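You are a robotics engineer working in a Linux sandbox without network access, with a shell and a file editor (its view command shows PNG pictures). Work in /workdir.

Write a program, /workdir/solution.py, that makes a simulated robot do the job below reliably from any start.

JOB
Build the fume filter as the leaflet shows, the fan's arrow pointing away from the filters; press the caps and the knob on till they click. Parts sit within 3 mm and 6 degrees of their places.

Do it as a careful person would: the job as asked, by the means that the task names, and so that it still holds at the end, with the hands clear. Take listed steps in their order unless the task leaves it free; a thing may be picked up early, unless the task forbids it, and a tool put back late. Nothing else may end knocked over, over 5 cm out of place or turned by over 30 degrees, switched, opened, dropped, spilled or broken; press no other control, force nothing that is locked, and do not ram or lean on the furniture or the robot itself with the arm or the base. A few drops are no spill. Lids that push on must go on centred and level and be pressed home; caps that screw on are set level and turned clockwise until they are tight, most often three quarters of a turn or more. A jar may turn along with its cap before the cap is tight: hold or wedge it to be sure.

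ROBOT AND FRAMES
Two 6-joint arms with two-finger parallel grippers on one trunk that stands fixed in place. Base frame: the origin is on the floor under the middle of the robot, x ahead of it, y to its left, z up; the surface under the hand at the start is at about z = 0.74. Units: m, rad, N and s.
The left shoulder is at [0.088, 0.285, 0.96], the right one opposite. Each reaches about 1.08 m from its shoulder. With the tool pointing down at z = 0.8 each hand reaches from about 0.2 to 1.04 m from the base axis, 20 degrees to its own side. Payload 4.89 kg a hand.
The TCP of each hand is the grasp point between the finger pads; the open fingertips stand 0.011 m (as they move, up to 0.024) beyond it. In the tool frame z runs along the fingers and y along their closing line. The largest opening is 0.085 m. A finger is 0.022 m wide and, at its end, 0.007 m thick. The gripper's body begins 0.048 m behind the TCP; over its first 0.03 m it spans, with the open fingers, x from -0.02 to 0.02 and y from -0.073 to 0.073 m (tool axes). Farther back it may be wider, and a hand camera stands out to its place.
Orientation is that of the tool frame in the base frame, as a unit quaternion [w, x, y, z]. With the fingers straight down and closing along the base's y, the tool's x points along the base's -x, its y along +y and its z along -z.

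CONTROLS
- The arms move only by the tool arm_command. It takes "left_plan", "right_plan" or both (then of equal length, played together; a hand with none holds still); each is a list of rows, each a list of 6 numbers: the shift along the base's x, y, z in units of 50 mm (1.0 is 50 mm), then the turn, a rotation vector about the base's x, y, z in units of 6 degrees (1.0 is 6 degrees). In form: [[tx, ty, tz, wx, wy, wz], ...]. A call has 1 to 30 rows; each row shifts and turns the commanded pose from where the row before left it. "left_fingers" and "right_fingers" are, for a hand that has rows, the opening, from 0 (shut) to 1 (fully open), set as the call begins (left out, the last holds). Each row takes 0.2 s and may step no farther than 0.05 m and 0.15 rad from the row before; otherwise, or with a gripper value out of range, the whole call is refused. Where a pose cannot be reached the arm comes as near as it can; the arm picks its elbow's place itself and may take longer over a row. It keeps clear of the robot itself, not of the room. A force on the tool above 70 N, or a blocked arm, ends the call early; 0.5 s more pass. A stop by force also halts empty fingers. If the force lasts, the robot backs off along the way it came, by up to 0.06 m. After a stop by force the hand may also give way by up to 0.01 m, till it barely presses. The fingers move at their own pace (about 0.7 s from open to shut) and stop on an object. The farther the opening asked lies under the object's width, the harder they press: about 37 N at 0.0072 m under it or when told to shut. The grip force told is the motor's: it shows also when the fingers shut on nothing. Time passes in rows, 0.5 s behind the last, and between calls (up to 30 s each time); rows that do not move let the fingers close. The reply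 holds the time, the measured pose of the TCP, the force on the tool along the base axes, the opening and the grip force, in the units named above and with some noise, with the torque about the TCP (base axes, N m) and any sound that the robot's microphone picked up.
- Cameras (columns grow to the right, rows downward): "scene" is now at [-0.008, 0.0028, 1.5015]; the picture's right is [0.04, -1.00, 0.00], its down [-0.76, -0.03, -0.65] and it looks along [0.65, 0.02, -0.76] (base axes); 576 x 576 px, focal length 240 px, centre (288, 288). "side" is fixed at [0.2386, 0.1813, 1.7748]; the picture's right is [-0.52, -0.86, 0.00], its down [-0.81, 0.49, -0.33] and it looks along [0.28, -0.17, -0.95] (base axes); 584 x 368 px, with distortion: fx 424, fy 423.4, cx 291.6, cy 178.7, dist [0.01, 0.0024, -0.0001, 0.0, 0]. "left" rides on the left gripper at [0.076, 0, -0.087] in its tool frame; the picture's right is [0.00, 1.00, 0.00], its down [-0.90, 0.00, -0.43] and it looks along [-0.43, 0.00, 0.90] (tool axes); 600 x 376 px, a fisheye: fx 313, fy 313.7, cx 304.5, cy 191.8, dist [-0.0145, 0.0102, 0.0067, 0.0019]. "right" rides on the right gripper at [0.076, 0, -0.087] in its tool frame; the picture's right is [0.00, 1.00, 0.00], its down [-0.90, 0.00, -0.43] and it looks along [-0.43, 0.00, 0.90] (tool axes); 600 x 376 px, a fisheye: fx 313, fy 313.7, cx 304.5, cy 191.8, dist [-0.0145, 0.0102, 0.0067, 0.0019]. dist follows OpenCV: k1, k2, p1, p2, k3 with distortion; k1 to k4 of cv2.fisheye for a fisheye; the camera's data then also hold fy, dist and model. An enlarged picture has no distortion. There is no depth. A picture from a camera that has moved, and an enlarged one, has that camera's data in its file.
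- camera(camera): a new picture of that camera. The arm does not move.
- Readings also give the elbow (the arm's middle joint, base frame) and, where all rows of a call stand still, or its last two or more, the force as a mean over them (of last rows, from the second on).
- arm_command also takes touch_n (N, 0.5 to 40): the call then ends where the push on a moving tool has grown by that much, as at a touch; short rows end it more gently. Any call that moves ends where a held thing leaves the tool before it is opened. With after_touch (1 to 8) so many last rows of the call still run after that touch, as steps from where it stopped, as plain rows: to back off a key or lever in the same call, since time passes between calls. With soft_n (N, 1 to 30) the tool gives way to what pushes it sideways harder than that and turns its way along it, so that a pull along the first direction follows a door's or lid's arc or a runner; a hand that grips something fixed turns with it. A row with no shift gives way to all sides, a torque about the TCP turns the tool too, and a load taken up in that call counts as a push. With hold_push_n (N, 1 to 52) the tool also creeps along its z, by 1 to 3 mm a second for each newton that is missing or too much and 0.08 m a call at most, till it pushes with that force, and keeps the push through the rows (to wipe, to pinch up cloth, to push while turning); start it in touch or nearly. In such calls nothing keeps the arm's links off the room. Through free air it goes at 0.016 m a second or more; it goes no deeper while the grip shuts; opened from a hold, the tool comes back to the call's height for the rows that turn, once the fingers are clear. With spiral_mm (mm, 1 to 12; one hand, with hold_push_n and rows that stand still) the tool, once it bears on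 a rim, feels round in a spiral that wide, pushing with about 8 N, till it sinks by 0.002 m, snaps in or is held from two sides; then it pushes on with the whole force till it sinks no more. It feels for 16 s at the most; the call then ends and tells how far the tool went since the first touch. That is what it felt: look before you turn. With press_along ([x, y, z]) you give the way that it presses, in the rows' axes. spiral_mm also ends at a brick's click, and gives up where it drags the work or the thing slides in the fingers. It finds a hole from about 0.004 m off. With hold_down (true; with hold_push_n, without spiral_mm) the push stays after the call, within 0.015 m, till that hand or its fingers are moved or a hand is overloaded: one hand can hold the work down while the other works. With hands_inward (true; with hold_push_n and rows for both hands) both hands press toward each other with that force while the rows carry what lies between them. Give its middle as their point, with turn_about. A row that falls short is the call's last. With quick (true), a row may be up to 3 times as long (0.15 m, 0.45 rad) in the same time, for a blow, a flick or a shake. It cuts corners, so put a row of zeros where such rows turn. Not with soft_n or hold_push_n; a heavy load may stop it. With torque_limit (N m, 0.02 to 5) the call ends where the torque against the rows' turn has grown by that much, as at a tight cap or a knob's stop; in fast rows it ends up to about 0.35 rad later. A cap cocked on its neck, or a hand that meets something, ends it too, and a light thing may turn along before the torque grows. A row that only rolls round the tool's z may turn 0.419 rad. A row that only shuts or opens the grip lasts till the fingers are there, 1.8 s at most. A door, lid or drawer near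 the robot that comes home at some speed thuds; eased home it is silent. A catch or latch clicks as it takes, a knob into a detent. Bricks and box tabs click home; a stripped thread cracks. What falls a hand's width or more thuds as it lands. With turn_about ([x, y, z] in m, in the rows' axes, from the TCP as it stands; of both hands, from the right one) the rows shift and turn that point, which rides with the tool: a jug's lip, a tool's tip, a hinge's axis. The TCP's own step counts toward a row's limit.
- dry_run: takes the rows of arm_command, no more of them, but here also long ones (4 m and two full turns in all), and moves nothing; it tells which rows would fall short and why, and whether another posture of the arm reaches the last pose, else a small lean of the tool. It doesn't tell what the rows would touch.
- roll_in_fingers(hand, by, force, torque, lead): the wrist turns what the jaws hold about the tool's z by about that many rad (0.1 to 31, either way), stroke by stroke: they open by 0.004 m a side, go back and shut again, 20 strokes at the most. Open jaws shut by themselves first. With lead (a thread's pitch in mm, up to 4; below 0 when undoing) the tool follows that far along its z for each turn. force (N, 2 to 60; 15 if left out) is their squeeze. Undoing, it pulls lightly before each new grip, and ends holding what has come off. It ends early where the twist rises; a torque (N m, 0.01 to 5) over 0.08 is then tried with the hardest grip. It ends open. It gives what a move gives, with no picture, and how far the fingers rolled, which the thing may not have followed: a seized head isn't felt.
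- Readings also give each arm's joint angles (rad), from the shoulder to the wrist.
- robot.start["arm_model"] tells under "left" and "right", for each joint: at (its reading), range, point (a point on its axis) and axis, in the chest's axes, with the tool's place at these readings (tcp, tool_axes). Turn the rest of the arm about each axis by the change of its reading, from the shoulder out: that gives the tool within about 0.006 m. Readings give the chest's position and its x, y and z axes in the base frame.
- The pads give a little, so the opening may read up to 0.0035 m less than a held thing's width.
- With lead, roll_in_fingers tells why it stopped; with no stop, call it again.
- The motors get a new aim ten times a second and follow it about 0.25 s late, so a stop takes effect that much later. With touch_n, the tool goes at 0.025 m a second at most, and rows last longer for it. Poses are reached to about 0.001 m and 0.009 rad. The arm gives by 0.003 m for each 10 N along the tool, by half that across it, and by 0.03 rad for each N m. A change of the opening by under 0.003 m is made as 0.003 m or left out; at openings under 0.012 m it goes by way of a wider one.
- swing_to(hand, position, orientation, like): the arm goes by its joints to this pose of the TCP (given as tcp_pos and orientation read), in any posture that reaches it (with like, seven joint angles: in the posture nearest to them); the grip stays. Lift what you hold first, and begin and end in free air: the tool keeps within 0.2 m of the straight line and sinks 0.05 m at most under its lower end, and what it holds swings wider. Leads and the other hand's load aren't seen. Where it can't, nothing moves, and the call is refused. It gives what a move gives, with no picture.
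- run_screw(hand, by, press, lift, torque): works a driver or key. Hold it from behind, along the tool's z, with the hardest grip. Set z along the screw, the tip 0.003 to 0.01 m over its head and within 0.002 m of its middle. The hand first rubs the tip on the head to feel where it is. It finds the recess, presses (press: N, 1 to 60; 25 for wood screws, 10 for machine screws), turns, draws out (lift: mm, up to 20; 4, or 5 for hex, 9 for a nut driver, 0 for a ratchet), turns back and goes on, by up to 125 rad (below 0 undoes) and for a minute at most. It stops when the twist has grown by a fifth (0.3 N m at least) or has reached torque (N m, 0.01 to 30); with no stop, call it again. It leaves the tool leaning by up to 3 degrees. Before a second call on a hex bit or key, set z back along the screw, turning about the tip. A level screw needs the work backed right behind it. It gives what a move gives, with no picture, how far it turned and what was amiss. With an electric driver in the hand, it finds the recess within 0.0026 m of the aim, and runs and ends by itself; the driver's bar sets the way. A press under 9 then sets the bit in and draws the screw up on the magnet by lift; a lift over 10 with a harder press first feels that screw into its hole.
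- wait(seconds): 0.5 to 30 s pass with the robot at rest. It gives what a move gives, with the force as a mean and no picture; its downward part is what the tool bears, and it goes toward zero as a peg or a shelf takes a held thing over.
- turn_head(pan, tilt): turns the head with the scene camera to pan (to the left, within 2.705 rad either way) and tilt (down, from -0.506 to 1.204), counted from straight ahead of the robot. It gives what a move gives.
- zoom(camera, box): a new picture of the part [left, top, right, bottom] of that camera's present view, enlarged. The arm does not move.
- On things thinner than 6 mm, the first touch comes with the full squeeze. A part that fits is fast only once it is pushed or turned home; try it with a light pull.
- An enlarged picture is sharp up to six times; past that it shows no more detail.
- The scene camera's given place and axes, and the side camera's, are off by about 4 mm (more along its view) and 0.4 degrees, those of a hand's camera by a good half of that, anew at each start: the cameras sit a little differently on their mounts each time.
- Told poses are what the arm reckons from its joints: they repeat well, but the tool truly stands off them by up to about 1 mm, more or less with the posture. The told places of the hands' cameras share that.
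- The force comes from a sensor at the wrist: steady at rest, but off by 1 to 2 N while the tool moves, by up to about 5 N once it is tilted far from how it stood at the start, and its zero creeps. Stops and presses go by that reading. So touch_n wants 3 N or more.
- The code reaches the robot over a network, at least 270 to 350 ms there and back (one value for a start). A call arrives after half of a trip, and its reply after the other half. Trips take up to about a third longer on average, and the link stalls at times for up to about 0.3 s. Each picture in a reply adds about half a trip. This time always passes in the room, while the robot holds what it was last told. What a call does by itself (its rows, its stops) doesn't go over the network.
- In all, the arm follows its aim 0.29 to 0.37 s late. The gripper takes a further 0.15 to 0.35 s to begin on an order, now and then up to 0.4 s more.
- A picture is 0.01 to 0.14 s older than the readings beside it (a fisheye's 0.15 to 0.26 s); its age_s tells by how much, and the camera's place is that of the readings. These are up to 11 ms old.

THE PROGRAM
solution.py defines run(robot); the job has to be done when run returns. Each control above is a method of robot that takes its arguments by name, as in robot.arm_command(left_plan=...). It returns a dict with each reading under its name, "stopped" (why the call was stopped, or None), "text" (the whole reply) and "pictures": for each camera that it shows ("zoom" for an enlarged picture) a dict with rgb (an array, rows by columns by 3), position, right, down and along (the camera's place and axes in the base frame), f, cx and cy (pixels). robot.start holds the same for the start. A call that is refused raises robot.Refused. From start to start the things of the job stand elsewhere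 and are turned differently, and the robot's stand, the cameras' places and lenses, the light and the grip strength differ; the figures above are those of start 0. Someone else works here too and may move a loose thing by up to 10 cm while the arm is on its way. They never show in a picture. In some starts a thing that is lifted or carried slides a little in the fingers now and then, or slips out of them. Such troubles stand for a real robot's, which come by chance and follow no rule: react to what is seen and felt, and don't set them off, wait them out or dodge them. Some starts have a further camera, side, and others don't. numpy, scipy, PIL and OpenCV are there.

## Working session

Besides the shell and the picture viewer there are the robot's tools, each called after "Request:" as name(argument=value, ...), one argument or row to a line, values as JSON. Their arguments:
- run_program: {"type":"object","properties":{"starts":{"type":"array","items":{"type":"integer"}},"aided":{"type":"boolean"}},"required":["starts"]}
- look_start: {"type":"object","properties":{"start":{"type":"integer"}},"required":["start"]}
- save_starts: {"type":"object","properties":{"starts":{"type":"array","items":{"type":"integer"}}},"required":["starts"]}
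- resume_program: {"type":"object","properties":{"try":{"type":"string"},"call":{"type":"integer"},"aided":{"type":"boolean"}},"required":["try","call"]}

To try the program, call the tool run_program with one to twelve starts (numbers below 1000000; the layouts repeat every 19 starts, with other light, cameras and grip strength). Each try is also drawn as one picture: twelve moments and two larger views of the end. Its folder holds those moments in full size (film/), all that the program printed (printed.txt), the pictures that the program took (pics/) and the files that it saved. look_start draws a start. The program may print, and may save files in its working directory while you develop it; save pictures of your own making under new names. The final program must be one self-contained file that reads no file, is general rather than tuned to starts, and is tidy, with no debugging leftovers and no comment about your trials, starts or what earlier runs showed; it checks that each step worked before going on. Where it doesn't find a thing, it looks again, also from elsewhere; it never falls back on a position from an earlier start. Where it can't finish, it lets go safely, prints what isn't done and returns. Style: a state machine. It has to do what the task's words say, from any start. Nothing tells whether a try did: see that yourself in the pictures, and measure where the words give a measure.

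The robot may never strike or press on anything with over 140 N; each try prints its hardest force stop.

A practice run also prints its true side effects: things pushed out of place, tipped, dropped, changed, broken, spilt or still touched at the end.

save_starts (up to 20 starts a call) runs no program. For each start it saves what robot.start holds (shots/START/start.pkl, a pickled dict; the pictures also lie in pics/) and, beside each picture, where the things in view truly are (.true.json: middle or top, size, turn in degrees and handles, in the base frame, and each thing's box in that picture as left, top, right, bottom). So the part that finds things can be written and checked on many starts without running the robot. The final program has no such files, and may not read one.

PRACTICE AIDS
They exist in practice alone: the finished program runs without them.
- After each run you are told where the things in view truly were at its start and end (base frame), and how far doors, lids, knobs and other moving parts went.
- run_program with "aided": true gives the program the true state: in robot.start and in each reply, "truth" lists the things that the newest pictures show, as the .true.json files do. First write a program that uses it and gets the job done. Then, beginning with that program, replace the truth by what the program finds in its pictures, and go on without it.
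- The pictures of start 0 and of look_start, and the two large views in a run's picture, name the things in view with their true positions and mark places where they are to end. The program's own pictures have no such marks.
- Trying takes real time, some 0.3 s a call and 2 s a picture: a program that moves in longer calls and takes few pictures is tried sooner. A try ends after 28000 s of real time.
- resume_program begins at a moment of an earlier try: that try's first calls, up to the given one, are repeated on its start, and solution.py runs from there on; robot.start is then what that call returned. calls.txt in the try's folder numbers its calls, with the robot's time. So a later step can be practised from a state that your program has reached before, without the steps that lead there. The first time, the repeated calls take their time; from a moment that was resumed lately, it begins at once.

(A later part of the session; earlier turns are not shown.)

```bash
cd /workdir && wc -l dev/src/*.py && ls runs | tail -20
```

```text
   145 dev/src/00_geometry.py
   190 dev/src/10_models.py
   209 dev/src/20_vision.py
   322 dev/src/25_search.py
   207 dev/src/30_arm.py
   203 dev/src/40_plan.py
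   530 dev/src/50_task.py
   120 dev/src/90_debug.py
  1926 total
014_start60
014_start62
014_start63
014_start64
014_start67
014_start73
014_start74
014_start75
015_start76
015_start79
015_start83
015_start93
016_start103
016_start104
016_start107
016_start108
016_start109
016_start110
016_start97
016_start99
```

```bash
cd /workdir && cat dev/src/00_geometry.py dev/src/10_models.py dev/src/20_vision.py
```

```text
"""Builds the fume filter: finds each part with the cameras, carries it to the base and checks that it sits."""
import functools
import itertools
from collections import Counter
from dataclasses import dataclass

import cv2
import numpy as np
from scipy.ndimage import gaussian_filter1d
from scipy.spatial.transform import Rotation

MM = 0.001
TABLE_Z = 0.74
TRAY = 9 * MM
X, Y, Z = np.eye(3)
AXES = (Z, -Z, X, -X, Y, -Y)
DOWN = np.diag([-1.0, 1.0, -1.0])


# ---------------------------------------------------------------- geometry

def turn(vector):
    return Rotation.from_rotvec(vector).as_matrix()


def turn_of(R):
    return Rotation.from_matrix(R).as_rotvec()


def pose(p=(0, 0, 0), R=np.eye(3)):
    T = np.eye(4)
    T[:3, :3], T[:3, 3] = R, p
    return T


def inverse(T):
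    return pose(-T[:3, :3].T @ T[:3, 3], T[:3, :3].T)


def apply(T, points):
    return np.asarray(points) @ T[:3, :3].T + T[:3, 3]


def shifted(T, d):
    return pose(T[:3, 3] + d, T[:3, :3])


def unit(v):
    return v / np.maximum(np.linalg.norm(v, axis=-1, keepdims=True), 1e-12)


def wrap(angle):
    return (angle + np.pi) % (2 * np.pi) - np.pi


def heading(v):
    return np.arctan2(v[1], v[0])


def swing(a, b):
    """The shortest turn that takes direction a to direction b, as a rotation vector."""
    axis = np.cross(a, b)
    return unit(axis) * np.arctan2(np.linalg.norm(axis), a @ b)


def upended(up):
    """A turn that points one of the six axes upward."""
    return turn(swing(up, Z) if up[2] > -0.9 else np.pi * X)


def upper_axis(T):
    return max(AXES, key=lambda axis: T[2, :3] @ axis)


def level(v):
    return unit(v * [1, 1, 0])


def nudged(T, step):
    return pose(T[:3, 3] + step[:3], turn(step[3:]) @ T[:3, :3])


def difference(A, B):
    """The shift and the turn that take pose B to pose A."""
    return np.r_[A[:3, 3] - B[:3, 3], turn_of(A[:3, :3] @ B[:3, :3].T)]


def near(A, B, shift, angle):
    off = difference(A, B)
    return np.linalg.norm(off[:3]) < shift and np.linalg.norm(off[3:]) < angle


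def box(x0, x1, y0, y1, z0, z1):
    """A box from its limits in mm, as (pose, half sizes)."""
    low, high = np.array([x0, y0, z0]) * MM, np.array([x1, y1, z1]) * MM
    return pose((low + high) / 2), np.abs(high - low) / 2


def placed(T, boxes):
    return [(T @ B, half) for B, half in boxes]


def corners(boxes):
    signs = np.array(list(itertools.product((-1, 1), repeat=3)))
    return np.vstack([apply(B, signs * half) for B, half in boxes])


def skin(boxes, step):
    """Points spread over the surfaces of the boxes."""
    points = []
    for B, half in boxes:
        grid = np.stack(np.meshgrid(*[np.linspace(-h, h, int(2 * h / step) + 2) for h in half]), -1).reshape(-1, 3)
        points.append(apply(B, grid[(np.abs(grid) > half - 1e-6).any(1)]))
    return np.vstack(points)


def distance(points, boxes, far=0.03):
    """The least distance from the points to the boxes (below 0 inside), up to far."""
    low, high = points.min(0), points.max(0)
    for B, half in boxes:
        extent = np.abs(B[:3, :3]) @ half + far
        if (B[:3, 3] + extent > low).all() and (B[:3, 3] - extent < high).all():
            q = np.abs((points - B[:3, 3]) @ B[:3, :3]) - half
            far = min(far, (np.linalg.norm(np.maximum(q, 0), axis=1) + np.minimum(q.max(1), 0)).min())
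    return far


def entry(eye, rays, boxes, grow):
    """After how many of their lengths the rays from the eye enter one of the boxes (made larger by grow)."""
    first = np.full(len(rays), np.inf)
    for B, half in boxes:
        origin = (eye - B[:3, 3]) @ B[:3, :3]
        if (np.abs(origin) < half + grow).all():
            continue
        local = rays @ B[:3, :3] + 1e-12
        a, b = (-half - grow - origin) / local, (half + grow - origin) / local
        enter, leave = np.minimum(a, b).max(1), np.maximum(a, b).min(1)
        first = np.where((enter < leave) & (leave > 0), np.minimum(first, enter), first)
    return first


def hidden(points, eye, boxes, grow):
    return entry(eye, points - eye, boxes, grow) < 1


# ---------------------------------------------------------------- models of the parts (mm)

# Colours as log(red / green), log(green / blue), their tolerance, and the least and most brightness.
COLOURS = {"wood": (0.14, 0.23, 0.16, 60, 300), "black": (0.0, 0.0, 0.25, -50, 100),
           "white": (-0.02, 0.0, 0.13, 110, 400), "glass": (-0.03, 0.12, 0.25, 40, 300),
           "blue": (-0.4, -0.47, 0.36, 25, 300), "yellow": (0.15, 1.1, 0.55, 50, 300),
           "red": (0.97, -0.08, 0.45, 40, 300), "teal": (-0.85, 0.0, 0.5, 25, 300),
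           "orange": (0.62, 0.56, 0.29, 60, 300), "hole": (0.0, 0.0, 3.0, -50, 115)}
OWN = -1


# An edge sample is a row: its point, half its length, the normals of the two faces that meet there, the radius
# of the rounding, whether it gets darker (-1) or brighter (1) outward, and the colour on its inner side.

def edge(point, half, face, other, radius=0, shade=0, colour=None):
    return np.r_[point * MM, half * MM, face, other, radius * MM, shade, list(COLOURS).index(colour) if colour else OWN]


def straight(a, b, face, other, step=8, **looks):
    a, b = np.array(a, float), np.array(b, float)
    count = int(np.linalg.norm(b - a) / step) + 1
    return [edge(a + (b - a) * (i + 0.5) / count, (b - a) / count * 0.4, face, other, **looks) for i in range(count)]


def polygon(points, z, face=Z, **looks):
    """The edges along an anticlockwise line of points in a level face."""
    return [row for a, b in zip(points, points[1:])
            for row in straight((*a, z), (*b, z), face, unit(np.cross([*np.subtract(b, a), 0], Z)), **looks)]


def frame(x0, x1, y0, y1, z, face=Z, radius=0, **looks):
    x0, x1, y0, y1 = x0 + radius, x1 - radius, y0 + radius, y1 - radius
    return polygon([(x0, y0), (x1, y0), (x1, y1), (x0, y1), (x0, y0)], z - radius * face[2], face, radius=radius, **looks)


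def uprights(x, y, half, z0, z1, radius):
    """The upright edges of a square bar with rounded corners, which is round where radius is half."""
    return [row for a, b in itertools.product((-X, X), (-Y, Y)) for p in [np.array([x, y, 0]) + (half - radius) * (a + b)]
            for row in straight(p + z0 * Z, p + z1 * Z, a, b, radius=radius)]


def ring(x, y, z, radius, face=Z, count=8, **looks):
    around = [turn(Z * 2 * np.pi * (i + 0.5) / count) @ X for i in range(count)]
    return [edge(np.array([x, y, z]) + radius * d, np.cross(Z, d) * radius * 1.5 / count, face, d, **looks) for d in around]


def marks(points, face, colour):
    """Spots whose colour tells which way round a part lies."""
    return [np.r_[np.array(point) * MM, face, list(COLOURS).index(colour)] for point in points]


def turned(edges, R):
    edges = np.array(edges)
    edges[:, :12] = (edges[:, :12].reshape(-1, 4, 3) @ R.T).reshape(-1, 12)
    return list(edges)


@dataclass(eq=False)
class Shape:
    """A kind of part about its middle, z up. folds: how often it looks the same in a turn about z (0: round)."""
    name: str
    size: tuple
    colour: str
    boxes: list
    edges: np.ndarray
    folds: int
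    reversible: bool = False
    marks: tuple = ()

    def __post_init__(self):
        self.half = np.array(self.size) * MM / 2
        self.edges, self.marks = np.array(self.edges), np.reshape(self.marks, (-1, 7))
        self.edges[self.edges[:, 14] == OWN, 14] = list(COLOURS).index(self.colour)


RODS = [(x, y) for x in (-100, 100) for y in (-50, 50)]
PLATE, POST_TOP, LID_TOP, ROD_TOP = 12, 94, 100, 108.2
SHAFT, COLLAR_TOP, SHAFT_TOP = (74, -92), 22, 31.5
RIBS = box(-80, 80, -46, 46, 0, 19)


def base_shape():
    edges = frame(-118, 118, -68, 68, PLATE, Z, 1.5) + frame(-118, 118, -68, 68, 0, -Z, 1.5)
    edges = [row for row in edges if not (row[1] < -60 * MM and -14 * MM < row[0] < 104 * MM)]
    edges += [row for row in frame(-10, 100, -112, -68, 20, Z, 1.5) if row[1] < -72 * MM]
    edges += frame(-5, 95, -108, -72, 20.3, shade=-1, colour="white")
    edges += ring(*SHAFT, SHAFT_TOP, 2.4) + ring(*SHAFT, COLLAR_TOP, 6, colour="white")
    boxes = [box(-117, 117, -67, 67, 0, PLATE - 1), box(-9, 99, -111, -69, 0, 19), RIBS,
             box(SHAFT[0] - 2, SHAFT[0] + 2, SHAFT[1] - 2, SHAFT[1] + 2, 20, SHAFT_TOP - 1)]
    for x, y in RODS:
        edges += uprights(x, y, 2.45, 30, 106, 2.45) + ring(x, y, ROD_TOP, 1.5)
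        boxes.append(box(x - 1.8, x + 1.8, y - 1.8, y + 1.8, PLATE, ROD_TOP - 1))
    for x, s in itertools.product((-58.5, -20.5, 11.5, 43.5), (-1, 1)):
        edges += straight((x + 6 * s, -36, 20), (x + 6 * s, 36, 20), Z, s * X, 12, shade=-1)
    return Shape("base", (236, 136, 0), "black", boxes, edges, 1)


def leaflet_shape():
    """Known by the line where it stands on the table; it leans back from there and faces the robot within 30 degrees."""
    edges = polygon([(0, 210), (0, -210)], 0) + polygon([(0, -210), (0, 210)], 0, colour="wood")
    boxes = [box(z * 0.55 - 20, 320 - z * 0.55, -220, 220, z - 30, z) for z in range(30, 271, 30)]
    return Shape("leaflet", (30, 420, 0), "white", boxes, edges, 6)


def post_shape():
    side = polygon([(5.1, -2.8), (5.1, 2.8)], 41, step=3)
    for z, face in ((41, Z), (-41, -Z)):
        for line in ([(10, -8.7), (10, -3.5)], [(10, 3.5), (10, 8.7)], [(8.3, 3.1), (9.8, 3.1)], [(9.8, -3.1), (8.3, -3.1)],
                     [(5.6, 3.6), (7.2, 5.1)], [(7.2, -5.1), (5.6, -3.6)]):
            side += polygon(line, z, face, step=3)
    side += polygon([(5.1, -2.8), (5.1, 2.8)], -41, -Z, step=3)
    for s in (-1, 1):
        side += straight((10, 3.1 * s, -41), (10, 3.1 * s, 41), X, -s * Y, 14)
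    edges = [row for k in range(4) for row in turned(side, turn(k * np.pi / 2 * Z))] + uprights(0, 0, 10, -41, 41, 1.2)
    edges += ring(0, 0, 41, 2.85, shade=1, colour="black") + ring(0, 0, -41, 2.85, -Z, shade=1, colour="black")
    return Shape("post", (20, 20, 82), "white", [box(-9.7, 9.7, -9.7, 9.7, -41, 41)], edges, 4, True)


def slab_shape(name, size, colour, cut=0, drawing=(), spots=()):
    """A cassette or panel, thin along x; cut is how far its corners are cut off."""
    x, y, z = np.array(size) / 2
    edges = list(drawing)
    for s, t in itertools.product((-1, 1), repeat=2):
        edges += straight((s * x, cut - y, t * z), (s * x, y - cut, t * z), t * Z, s * X)
        edges += straight((s * x, t * y, cut - z), (s * x, t * y, z - cut), t * Y, s * X)
        edges += straight((-x, s * (y - cut), t * z), (x, s * (y - cut), t * z), t * Z, unit(s * Y + t * Z * (cut > 0)), 2.4)
        if cut:
            edges += straight((-x, s * y, t * (z - cut)), (x, s * y, t * (z - cut)), s * Y, unit(s * Y + t * Z), 2.4)
    boxes = [box(-x, x, cut - y, y - cut, -z, z)] + [box(-x, x, -y, y, cut - z, z - cut)] * (cut > 0)
    return Shape(name, size, colour, boxes, edges, 1 if drawing else 2, not drawing, spots)


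def lid_shape():
    edges = frame(-112, 112, -62, 62, -8) + frame(-112, 112, -62, 62, -14, -Z)
    edges += frame(-38, 38, -7, 7, 13.5, Z, 0.7, colour="black", step=4)
    edges += [row for x, y in RODS for row in ring(x, y, -8, 3.4, colour="black")]
    return Shape("lid", (224, 124, 28), "teal", [box(-112, 112, -62, 62, -14, -8), box(-37.5, 37.5, -6.5, 6.5, -8, 13)], edges, 2)


def button_shape(name, radius, height, colour):
    """A knurled cap or knob with a bevelled top and a bore from below."""
    h, inner = height / 2, radius * 0.68
    edges = ring(0, 0, h, radius - 1.35, count=16) + ring(0, 0, h - 1.6, radius - 0.15, count=24)
    edges += ring(0, 0, -h, radius - 0.15, -Z, 24) + uprights(0, 0, radius - 0.1, -h, h - 1.6, radius - 0.1)
    boxes = [B for a in (0, np.pi / 4) for B in placed(pose(R=turn(a * Z)), [box(-inner, inner, -inner, inner, -h, h)])]
    spots = marks([(0, 0, h)], Z, colour) + marks([(0, 0, -h)], -Z, "hole")
    return Shape(name, (2 * radius, 2 * radius, height), colour, boxes, edges, 0, False, spots)


ARROW = polygon([(-10, -5), (0, -5), (0, -13), (11, 0), (0, 13), (0, 5), (-10, 5), (-10, -5)], 40.2,
                step=4, shade=-1, colour="white")
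ARROW_SPOTS = (marks([(-3, 0, 40), (2.3, 7, 40), (2.3, -7, 40)], Z, "white") + marks([(-2.3, 8, 40), (-2.3, -8, 40)], Z, "red")
               + marks([(0, 0, -40)], -Z, "red") + marks([(0, 43, 0)], Y, "red") + marks([(0, -43, 0)], -Y, "red"))
BASE, LEAFLET, POST, LID = base_shape(), leaflet_shape(), post_shape(), lid_shape()
SCREEN = slab_shape("dust screen", (10, 86, 80), "blue")
PLEATED = slab_shape("pleated filter", (22, 86, 80), "white")
CARBON = slab_shape("carbon cassette", (16, 86, 80), "yellow")
FAN = slab_shape("fan", (25, 86, 80), "red", drawing=ARROW, spots=ARROW_SPOTS)
GRILLE = slab_shape("end grille", (5, 88, 81), "teal", 2)
WINDOW = slab_shape("side window", (5, 188, 81), "glass", 2)
CAP = button_shape("cap", 8, 14, "orange")
KNOB = button_shape("knob", 10.9, 17, "white")


def place(x, y, z, across=False):
    return pose(np.array([x, y, z]) * MM, turn(across * np.pi / 2 * Z))


def assembly(parts):
    """The base with the parts on it as one shape; of those only the posts and the lid sit firmly enough to measure by."""
    edges, boxes = list(BASE.edges), list(BASE.boxes)
    for shape, T in parts:
        if shape in (POST, LID):
            edges += [np.r_[row[:3] + T[:3, 3], row[3:]] for row in turned(shape.edges, T[:3, :3])]
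        if shape is not WINDOW:
            boxes += placed(T, shape.boxes)
    return Shape("assembly", BASE.size, BASE.colour, boxes, edges, 1)


# The leaflet's steps: each part and where its middle belongs on the base.
STEPS = ([(POST, place(x, y, PLATE + 41)) for x, y in RODS]
         + [(shape, place(x, 0, PLATE + 40))
            for shape, x in ((SCREEN, -71.5), (PLEATED, -39.5), (CARBON, -4.5), (CARBON, 27.5), (FAN, 64))]
         + [(GRILLE, place(x, 0, PLATE + 40.5)) for x in (-100, 100)]
         + [(WINDOW, place(0, y, PLATE + 40.5, across=True)) for y in (-50, 50)]
         + [(LID, place(0, 0, POST_TOP + 14))]
         + [(CAP, place(x, y, LID_TOP + 7)) for x, y in RODS]
         + [(KNOB, place(*SHAFT, COLLAR_TOP + 8.5))])


# ---------------------------------------------------------------- pictures

def camera_pose(data):
    u, _, v = np.linalg.svd(np.array([data["right"], data["down"], data["along"]]).T)
    return pose(data["position"], u @ v)


def square_around(pixels, width, height):
    """A square zoom box around the pixels, inside the picture."""
    pixels = np.clip(pixels, 0, [width, height])
    low, high = pixels.min(0), pixels.max(0)
    side = int(np.clip((high - low).max() + 10, 60, height))
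    left, top = np.clip((low + high - side) / 2, 0, [width - side, height - side]).astype(int).tolist()
    return [left, top, left + side, top + side]


def chroma(rgb):
    log = np.log(rgb + 10)
    return log[..., 0] - log[..., 1], log[..., 1] - log[..., 2]


def greenness(rgb):
    u, v = chroma(rgb)
    return 0.7 * v - u


class Picture:
    """An enlarged (pinhole) picture, its camera, and the boxes of the gripper that stands in it."""

    def __init__(self, data, camera, blockers):
        self.rgb = data["rgb"].astype(np.float32)
        self.told, self.camera, self.blockers = camera_pose(data), camera, blockers
        self.f, self.centre = data["f"], np.array([data["cx"], data["cy"]]) - 0.5
        small = cv2.resize(self.rgb, (60, 60), interpolation=cv2.INTER_AREA)
        wood = small[self.likeness(small, "wood") > 0.3]
        self.green = np.percentile(greenness(wood), 40) if len(wood) > 100 else 0.02

    @property
    def pose(self):
        return self.told @ self.camera.correction

    def project(self, points):
        local = apply(inverse(self.pose), points)
        return self.f * local[..., :2] / np.maximum(local[..., 2:], 1e-3) + self.centre

    def holds(self, pixels, border=3):
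        return ((pixels > border) & (pixels < np.array(self.rgb.shape[1::-1]) - 1 - border)).all(-1)

    def shows(self, points, others=()):
        seen = self.holds(self.project(points), 8)
        seen[seen] = ~hidden(points[seen], self.pose[:3, 3], self.blockers + list(others), 1 * MM)
        return seen

    def sample(self, pixels):
        return cv2.remap(self.rgb, pixels.astype(np.float32), None, cv2.INTER_LINEAR, borderMode=cv2.BORDER_REPLICATE)

    def likeness(self, rgb, colour):
        """From 0 to 1, how well pixels have a colour. Glass is known by being greener than the wood."""
        u0, v0, tolerance, darkest, brightest = COLOURS[colour]
        (u, v), level = chroma(rgb), np.maximum(np.maximum(rgb[..., 0], rgb[..., 1]), rgb[..., 2])
        off = ((u - u0) ** 2 + (v - v0) ** 2) / tolerance ** 2
        like = np.clip(np.minimum(level - darkest, brightest - level) / 30 + 0.5, 0, 1) / (1 + off * off)
        return like * np.clip((greenness(rgb) - self.green - 0.015) / 0.045, 0, 1) if colour == "glass" else like

    def matches(self, rgb, colours):
        """The likeness of each row of pixels to its own colour, given by number."""
        like = np.zeros(rgb.shape[:-1])
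        for i in np.unique(colours):
            like[colours == i] = self.likeness(rgb[colours == i], list(COLOURS)[int(i)])
        return like

    def flattened(self, origin, step, size, others):
        """The picture laid on a level grid that begins at origin, and where on the grid it has a free view."""
        C, side = self.pose, len(self.rgb)
        K = np.array([[self.f, 0, self.centre[0]], [0, self.f, self.centre[1]], [0, 0, 1]])
        H = K @ C[:3, :3].T @ np.c_[step * X, step * Y, origin - C[:3, 3]]
        grid = np.mgrid[3:side:6, 3:side:6][::-1].reshape(2, -1).T
        rays = unit(np.c_[grid, np.ones(len(grid))] @ np.linalg.inv(K).T @ C[:3, :3].T)
        points = C[:3, 3] + rays * (origin[2] - C[2, 3]) / np.minimum(rays[:, 2:], -0.1)
        free = ~hidden(points, C[:3, 3], self.blockers + list(others), 0) & (rays[:, 2] < -0.35)
        free = cv2.resize(free.reshape(side // 6, -1).astype(np.float32), (side, side))
        rgb, free = (cv2.warpPerspective(layer, H, size, flags=cv2.INTER_LINEAR | cv2.WARP_INVERSE_MAP)
                     for layer in (self.rgb, free))
        return rgb, cv2.erode(free, np.ones((3, 3))) > 0.9


def outline(shape, T, picture, others=()):
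    """The edges of a shape that the picture should show: points, half lengths, outward directions, which are rims."""
    R, eye, edges = T[:3, :3], picture.pose[:3, 3], shape.edges
    points, along, face, other = apply(T, edges[:, :3]), edges[:, 3:6] @ R.T, edges[:, 6:9] @ R.T, edges[:, 9:12] @ R.T
    ray = unit(points - eye)
    a, b = -(face * ray).sum(1), -(other * ray).sum(1)
    out = unit(np.cross(along, ray))
    out *= np.where((out * (other - 0.01 * face)).sum(1) < 0, -1, 1)[:, None]
    points, marked = points + edges[:, 12:13] * out, edges[:, 13] != 0
    keep = np.where(marked, a > 0.1, (a * b < 0) | (edges[:, 12] == 0) & (np.minimum(a, b) > 0.12))
    keep &= np.abs((unit(along) * ray).sum(1)) < 0.985
    keep[keep] = picture.shows(points[keep], others)
    keep[keep] = ~hidden(points[keep], eye, placed(T, shape.boxes), -0.3 * MM)
    return points[keep], along[keep], out[keep], ((a * b < 0) & ~marked)[keep], keep


CHANNELS = np.array([[0.33, 0.34, 0.33], [0.8, -0.8, 0], [0.5, 0.5, -1.0]], np.float32).T


def probe(shape, T, picture, others, doubt):
    """Cuts across a shape's expected edges as far as its pose is in doubt.

    For each cut: how a step of the pose and of the camera moves it, the offsets (px) and weights
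    of the clearest edges found on it, and the picture's scale there.
    """
    points, along, out, rim, keep = outline(shape, T, picture, others)
    if not len(points):
        return np.zeros((0, 12)), np.zeros((0, 6)), np.zeros((0, 6)), np.zeros(0)
    pixels, C = picture.project(points), picture.pose
    tangent = picture.project(points + along) - pixels
    normal = unit(tangent)[:, ::-1] * [1, -1]
    normal *= np.sign(((picture.project(points + MM * out) - pixels) * normal).sum(1))[:, None]
    local = apply(inverse(C), points)
    scale = picture.f / local[:, 2]
    pull = np.c_[normal, -(normal * local[:, :2]).sum(1) / local[:, 2]] * scale[:, None]
    J = np.c_[pull @ C[:3, :3].T, np.cross(points - T[:3, 3], pull @ C[:3, :3].T), -pull, -np.cross(local, pull)]
    half = int(min(2.5 * np.linalg.norm(J[:, :6] @ doubt, axis=1).max(), 90)) + 7
    cut = pixels[:, None] + np.arange(-half, half + 1)[:, None] * normal[:, None]
    rgb = sum(picture.sample(cut + s * tangent[:, None]) for s in np.linspace(-1, 1, 5)) / 5
    light = (rgb / 255) ** 2.2
    slope = gaussian_filter1d(light @ CHANNELS, 1.2, axis=1, order=1)
    strength = np.linalg.norm(slope, axis=2)
    a, b, c = strength[:, :-2], strength[:, 1:-1], strength[:, 2:]
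    contrast = strength / (gaussian_filter1d(light.mean(2), 2.0, axis=1) + 0.01) ** 0.8
    contrast *= (slope[..., 0] * shape.edges[keep, 13:14] >= 0) * picture.holds(cut)
    contrast = contrast[:, 1:-1] * (b > a) * (b >= c)
    like = np.pad(picture.matches(gaussian_filter1d(rgb, 1.0, axis=1), shape.edges[keep, 14]), ((0, 0), (3, 3)), "edge")
    leaving = 0.2 + np.maximum(like[:, :-8] - like[:, 8:], 0) * rim[:, None]
    offsets = np.arange(1 - half, half) + np.clip(0.5 * (a - c) / np.minimum(a - 2 * b + c, -1e-9), -0.5, 0.5)
    merit = contrast ** 0.3 * leaving ** 0.6
    best = np.argsort(-merit / (1 + 0.3 * np.abs(offsets) / half), axis=1)[:, :6]
    weights = (1 - 1 / (1 + (contrast / 0.025) ** 2)) * merit / (merit.max(1, keepdims=True) + 1e-9)
    return J, np.take_along_axis(offsets, best, 1), np.take_along_axis(weights, best, 1), scale


def joined(cuts):
    return [np.concatenate(column) for column in zip(*cuts)]


def search(cuts, doubt):
    """The step within the doubt that puts the most cuts on edges, found by narrowing random draws."""
    J, offsets, weights, _ = (column[::len(cuts[0]) // 500 + 1] for column in cuts)
    J, rng, grid = J[:, :6] @ doubt, np.random.default_rng(0), np.arange(-100, 100.1, 0.5)
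    draws = rng.normal(size=(2500, 6)) * 1.2
    for shrink in (0.35, 0.2, 0.12, 0.07, 0.04):
        width = np.hypot(0.8, shrink * np.linalg.norm(J, axis=1))[:, None, None]
        table = (weights[..., None] / (1 + ((grid - offsets[..., None]) / width) ** 2) ** 2).max(1)
        places = np.clip(2 * draws @ J.T + 200.5, 0, 400).astype(int)
        score = table[np.arange(len(J)), places].mean(1) - 0.003 * (draws ** 2).sum(1)
        best = draws[np.argsort(-score)[:40]]
        draws = np.vstack([best, np.repeat(best, 25, axis=0) + rng.normal(size=(1000, 6)) * shrink])
    return doubt @ best[0]


def solve(cuts, expected, width, stiffness, gone):
    """Robust least squares for the step that puts the cuts on their edges; gives it and how well each cut agrees."""
    J, offsets, weights, scale = cuts
    J, rows = J[:, :len(gone)], np.arange(len(J))
    for _ in range(4):
        agree = weights / (1 + ((offsets - expected[:, None]) / np.hypot(1.2, width * scale)[:, None]) ** 2) ** 2
        best = agree.argmax(1)
        w = agree[rows, best] / np.hypot(0.8, 0.3 * MM * scale) ** 2
        step = np.linalg.solve(J.T @ (J * w[:, None]) + stiffness, J.T @ (w * offsets[rows, best]) - stiffness @ gone)
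        expected = J @ step
    return step, agree[rows, best]


def fit(shape, start, pictures, spread, others=(), axes=np.eye(3)):
    """Moves a shape till its edges lie on those of the pictures; gives its pose and the share of edges borne out.

    spread tells how far the start may be off: three shifts in mm and three turns in degrees, along the axes.
    """
    doubt = np.kron(np.eye(2), axes) * np.r_[np.array(spread[:3]) * MM, np.radians(spread[3:])]
    stiffness, T = np.linalg.inv(doubt @ doubt.T), start
    for share, width in ((1, None), (0.3, None), (0.1, 0.8), (0.05, 0.5), (0.02, 0.4)):
        cuts = joined([probe(shape, T, picture, others, doubt * share) for picture in pictures])
        if len(cuts[0]) < 6:
            return start, 0.0
        if width is None:
            T = nudged(T, search(cuts, doubt * share))
        else:
            step, agree = solve(cuts, np.zeros(len(cuts[0])), width * MM, stiffness, difference(T, start))
            T = nudged(T, step)
    return T, float(agree.mean())


def calibrate(camera, pictures, T, doubt):
    """Fits the camera's mounting together with the base's pose, which is known within doubt (mm, degrees)."""
    seen = [fit(BASE, T, [picture], (5, 5, 3, 0.3, 0.3, 1.5)) for picture in pictures]
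    sigma = np.r_[np.array(doubt[:3]) * MM, np.radians(doubt[3:]), [3 * MM] * 3, [0.006] * 3]
    kept = [(picture, own) for picture, (own, support) in zip(pictures, seen) if support > 0.3]
    for width in (1.0, 0.6, 0.4, 0.4) if kept else ():
        cuts = [probe(BASE, own, picture, (), np.zeros((6, 6))) for picture, own in kept]
        ahead = np.concatenate([cut[0][:, :6] @ difference(own, T) for cut, (_, own) in zip(cuts, kept)])
        cuts = joined(cuts)
        cuts[1] += ahead[:, None]
        gone = np.r_[np.zeros(6), difference(camera.correction, np.eye(4))]
        step, _ = solve(cuts, ahead, width * MM, np.diag(sigma ** -2.0), gone)
        T, camera.correction = nudged(T, step[:6]), camera.correction @ nudged(np.eye(4), step[6:])
        kept = [(picture, T) for picture, _ in kept]
    return T, len(kept)
```

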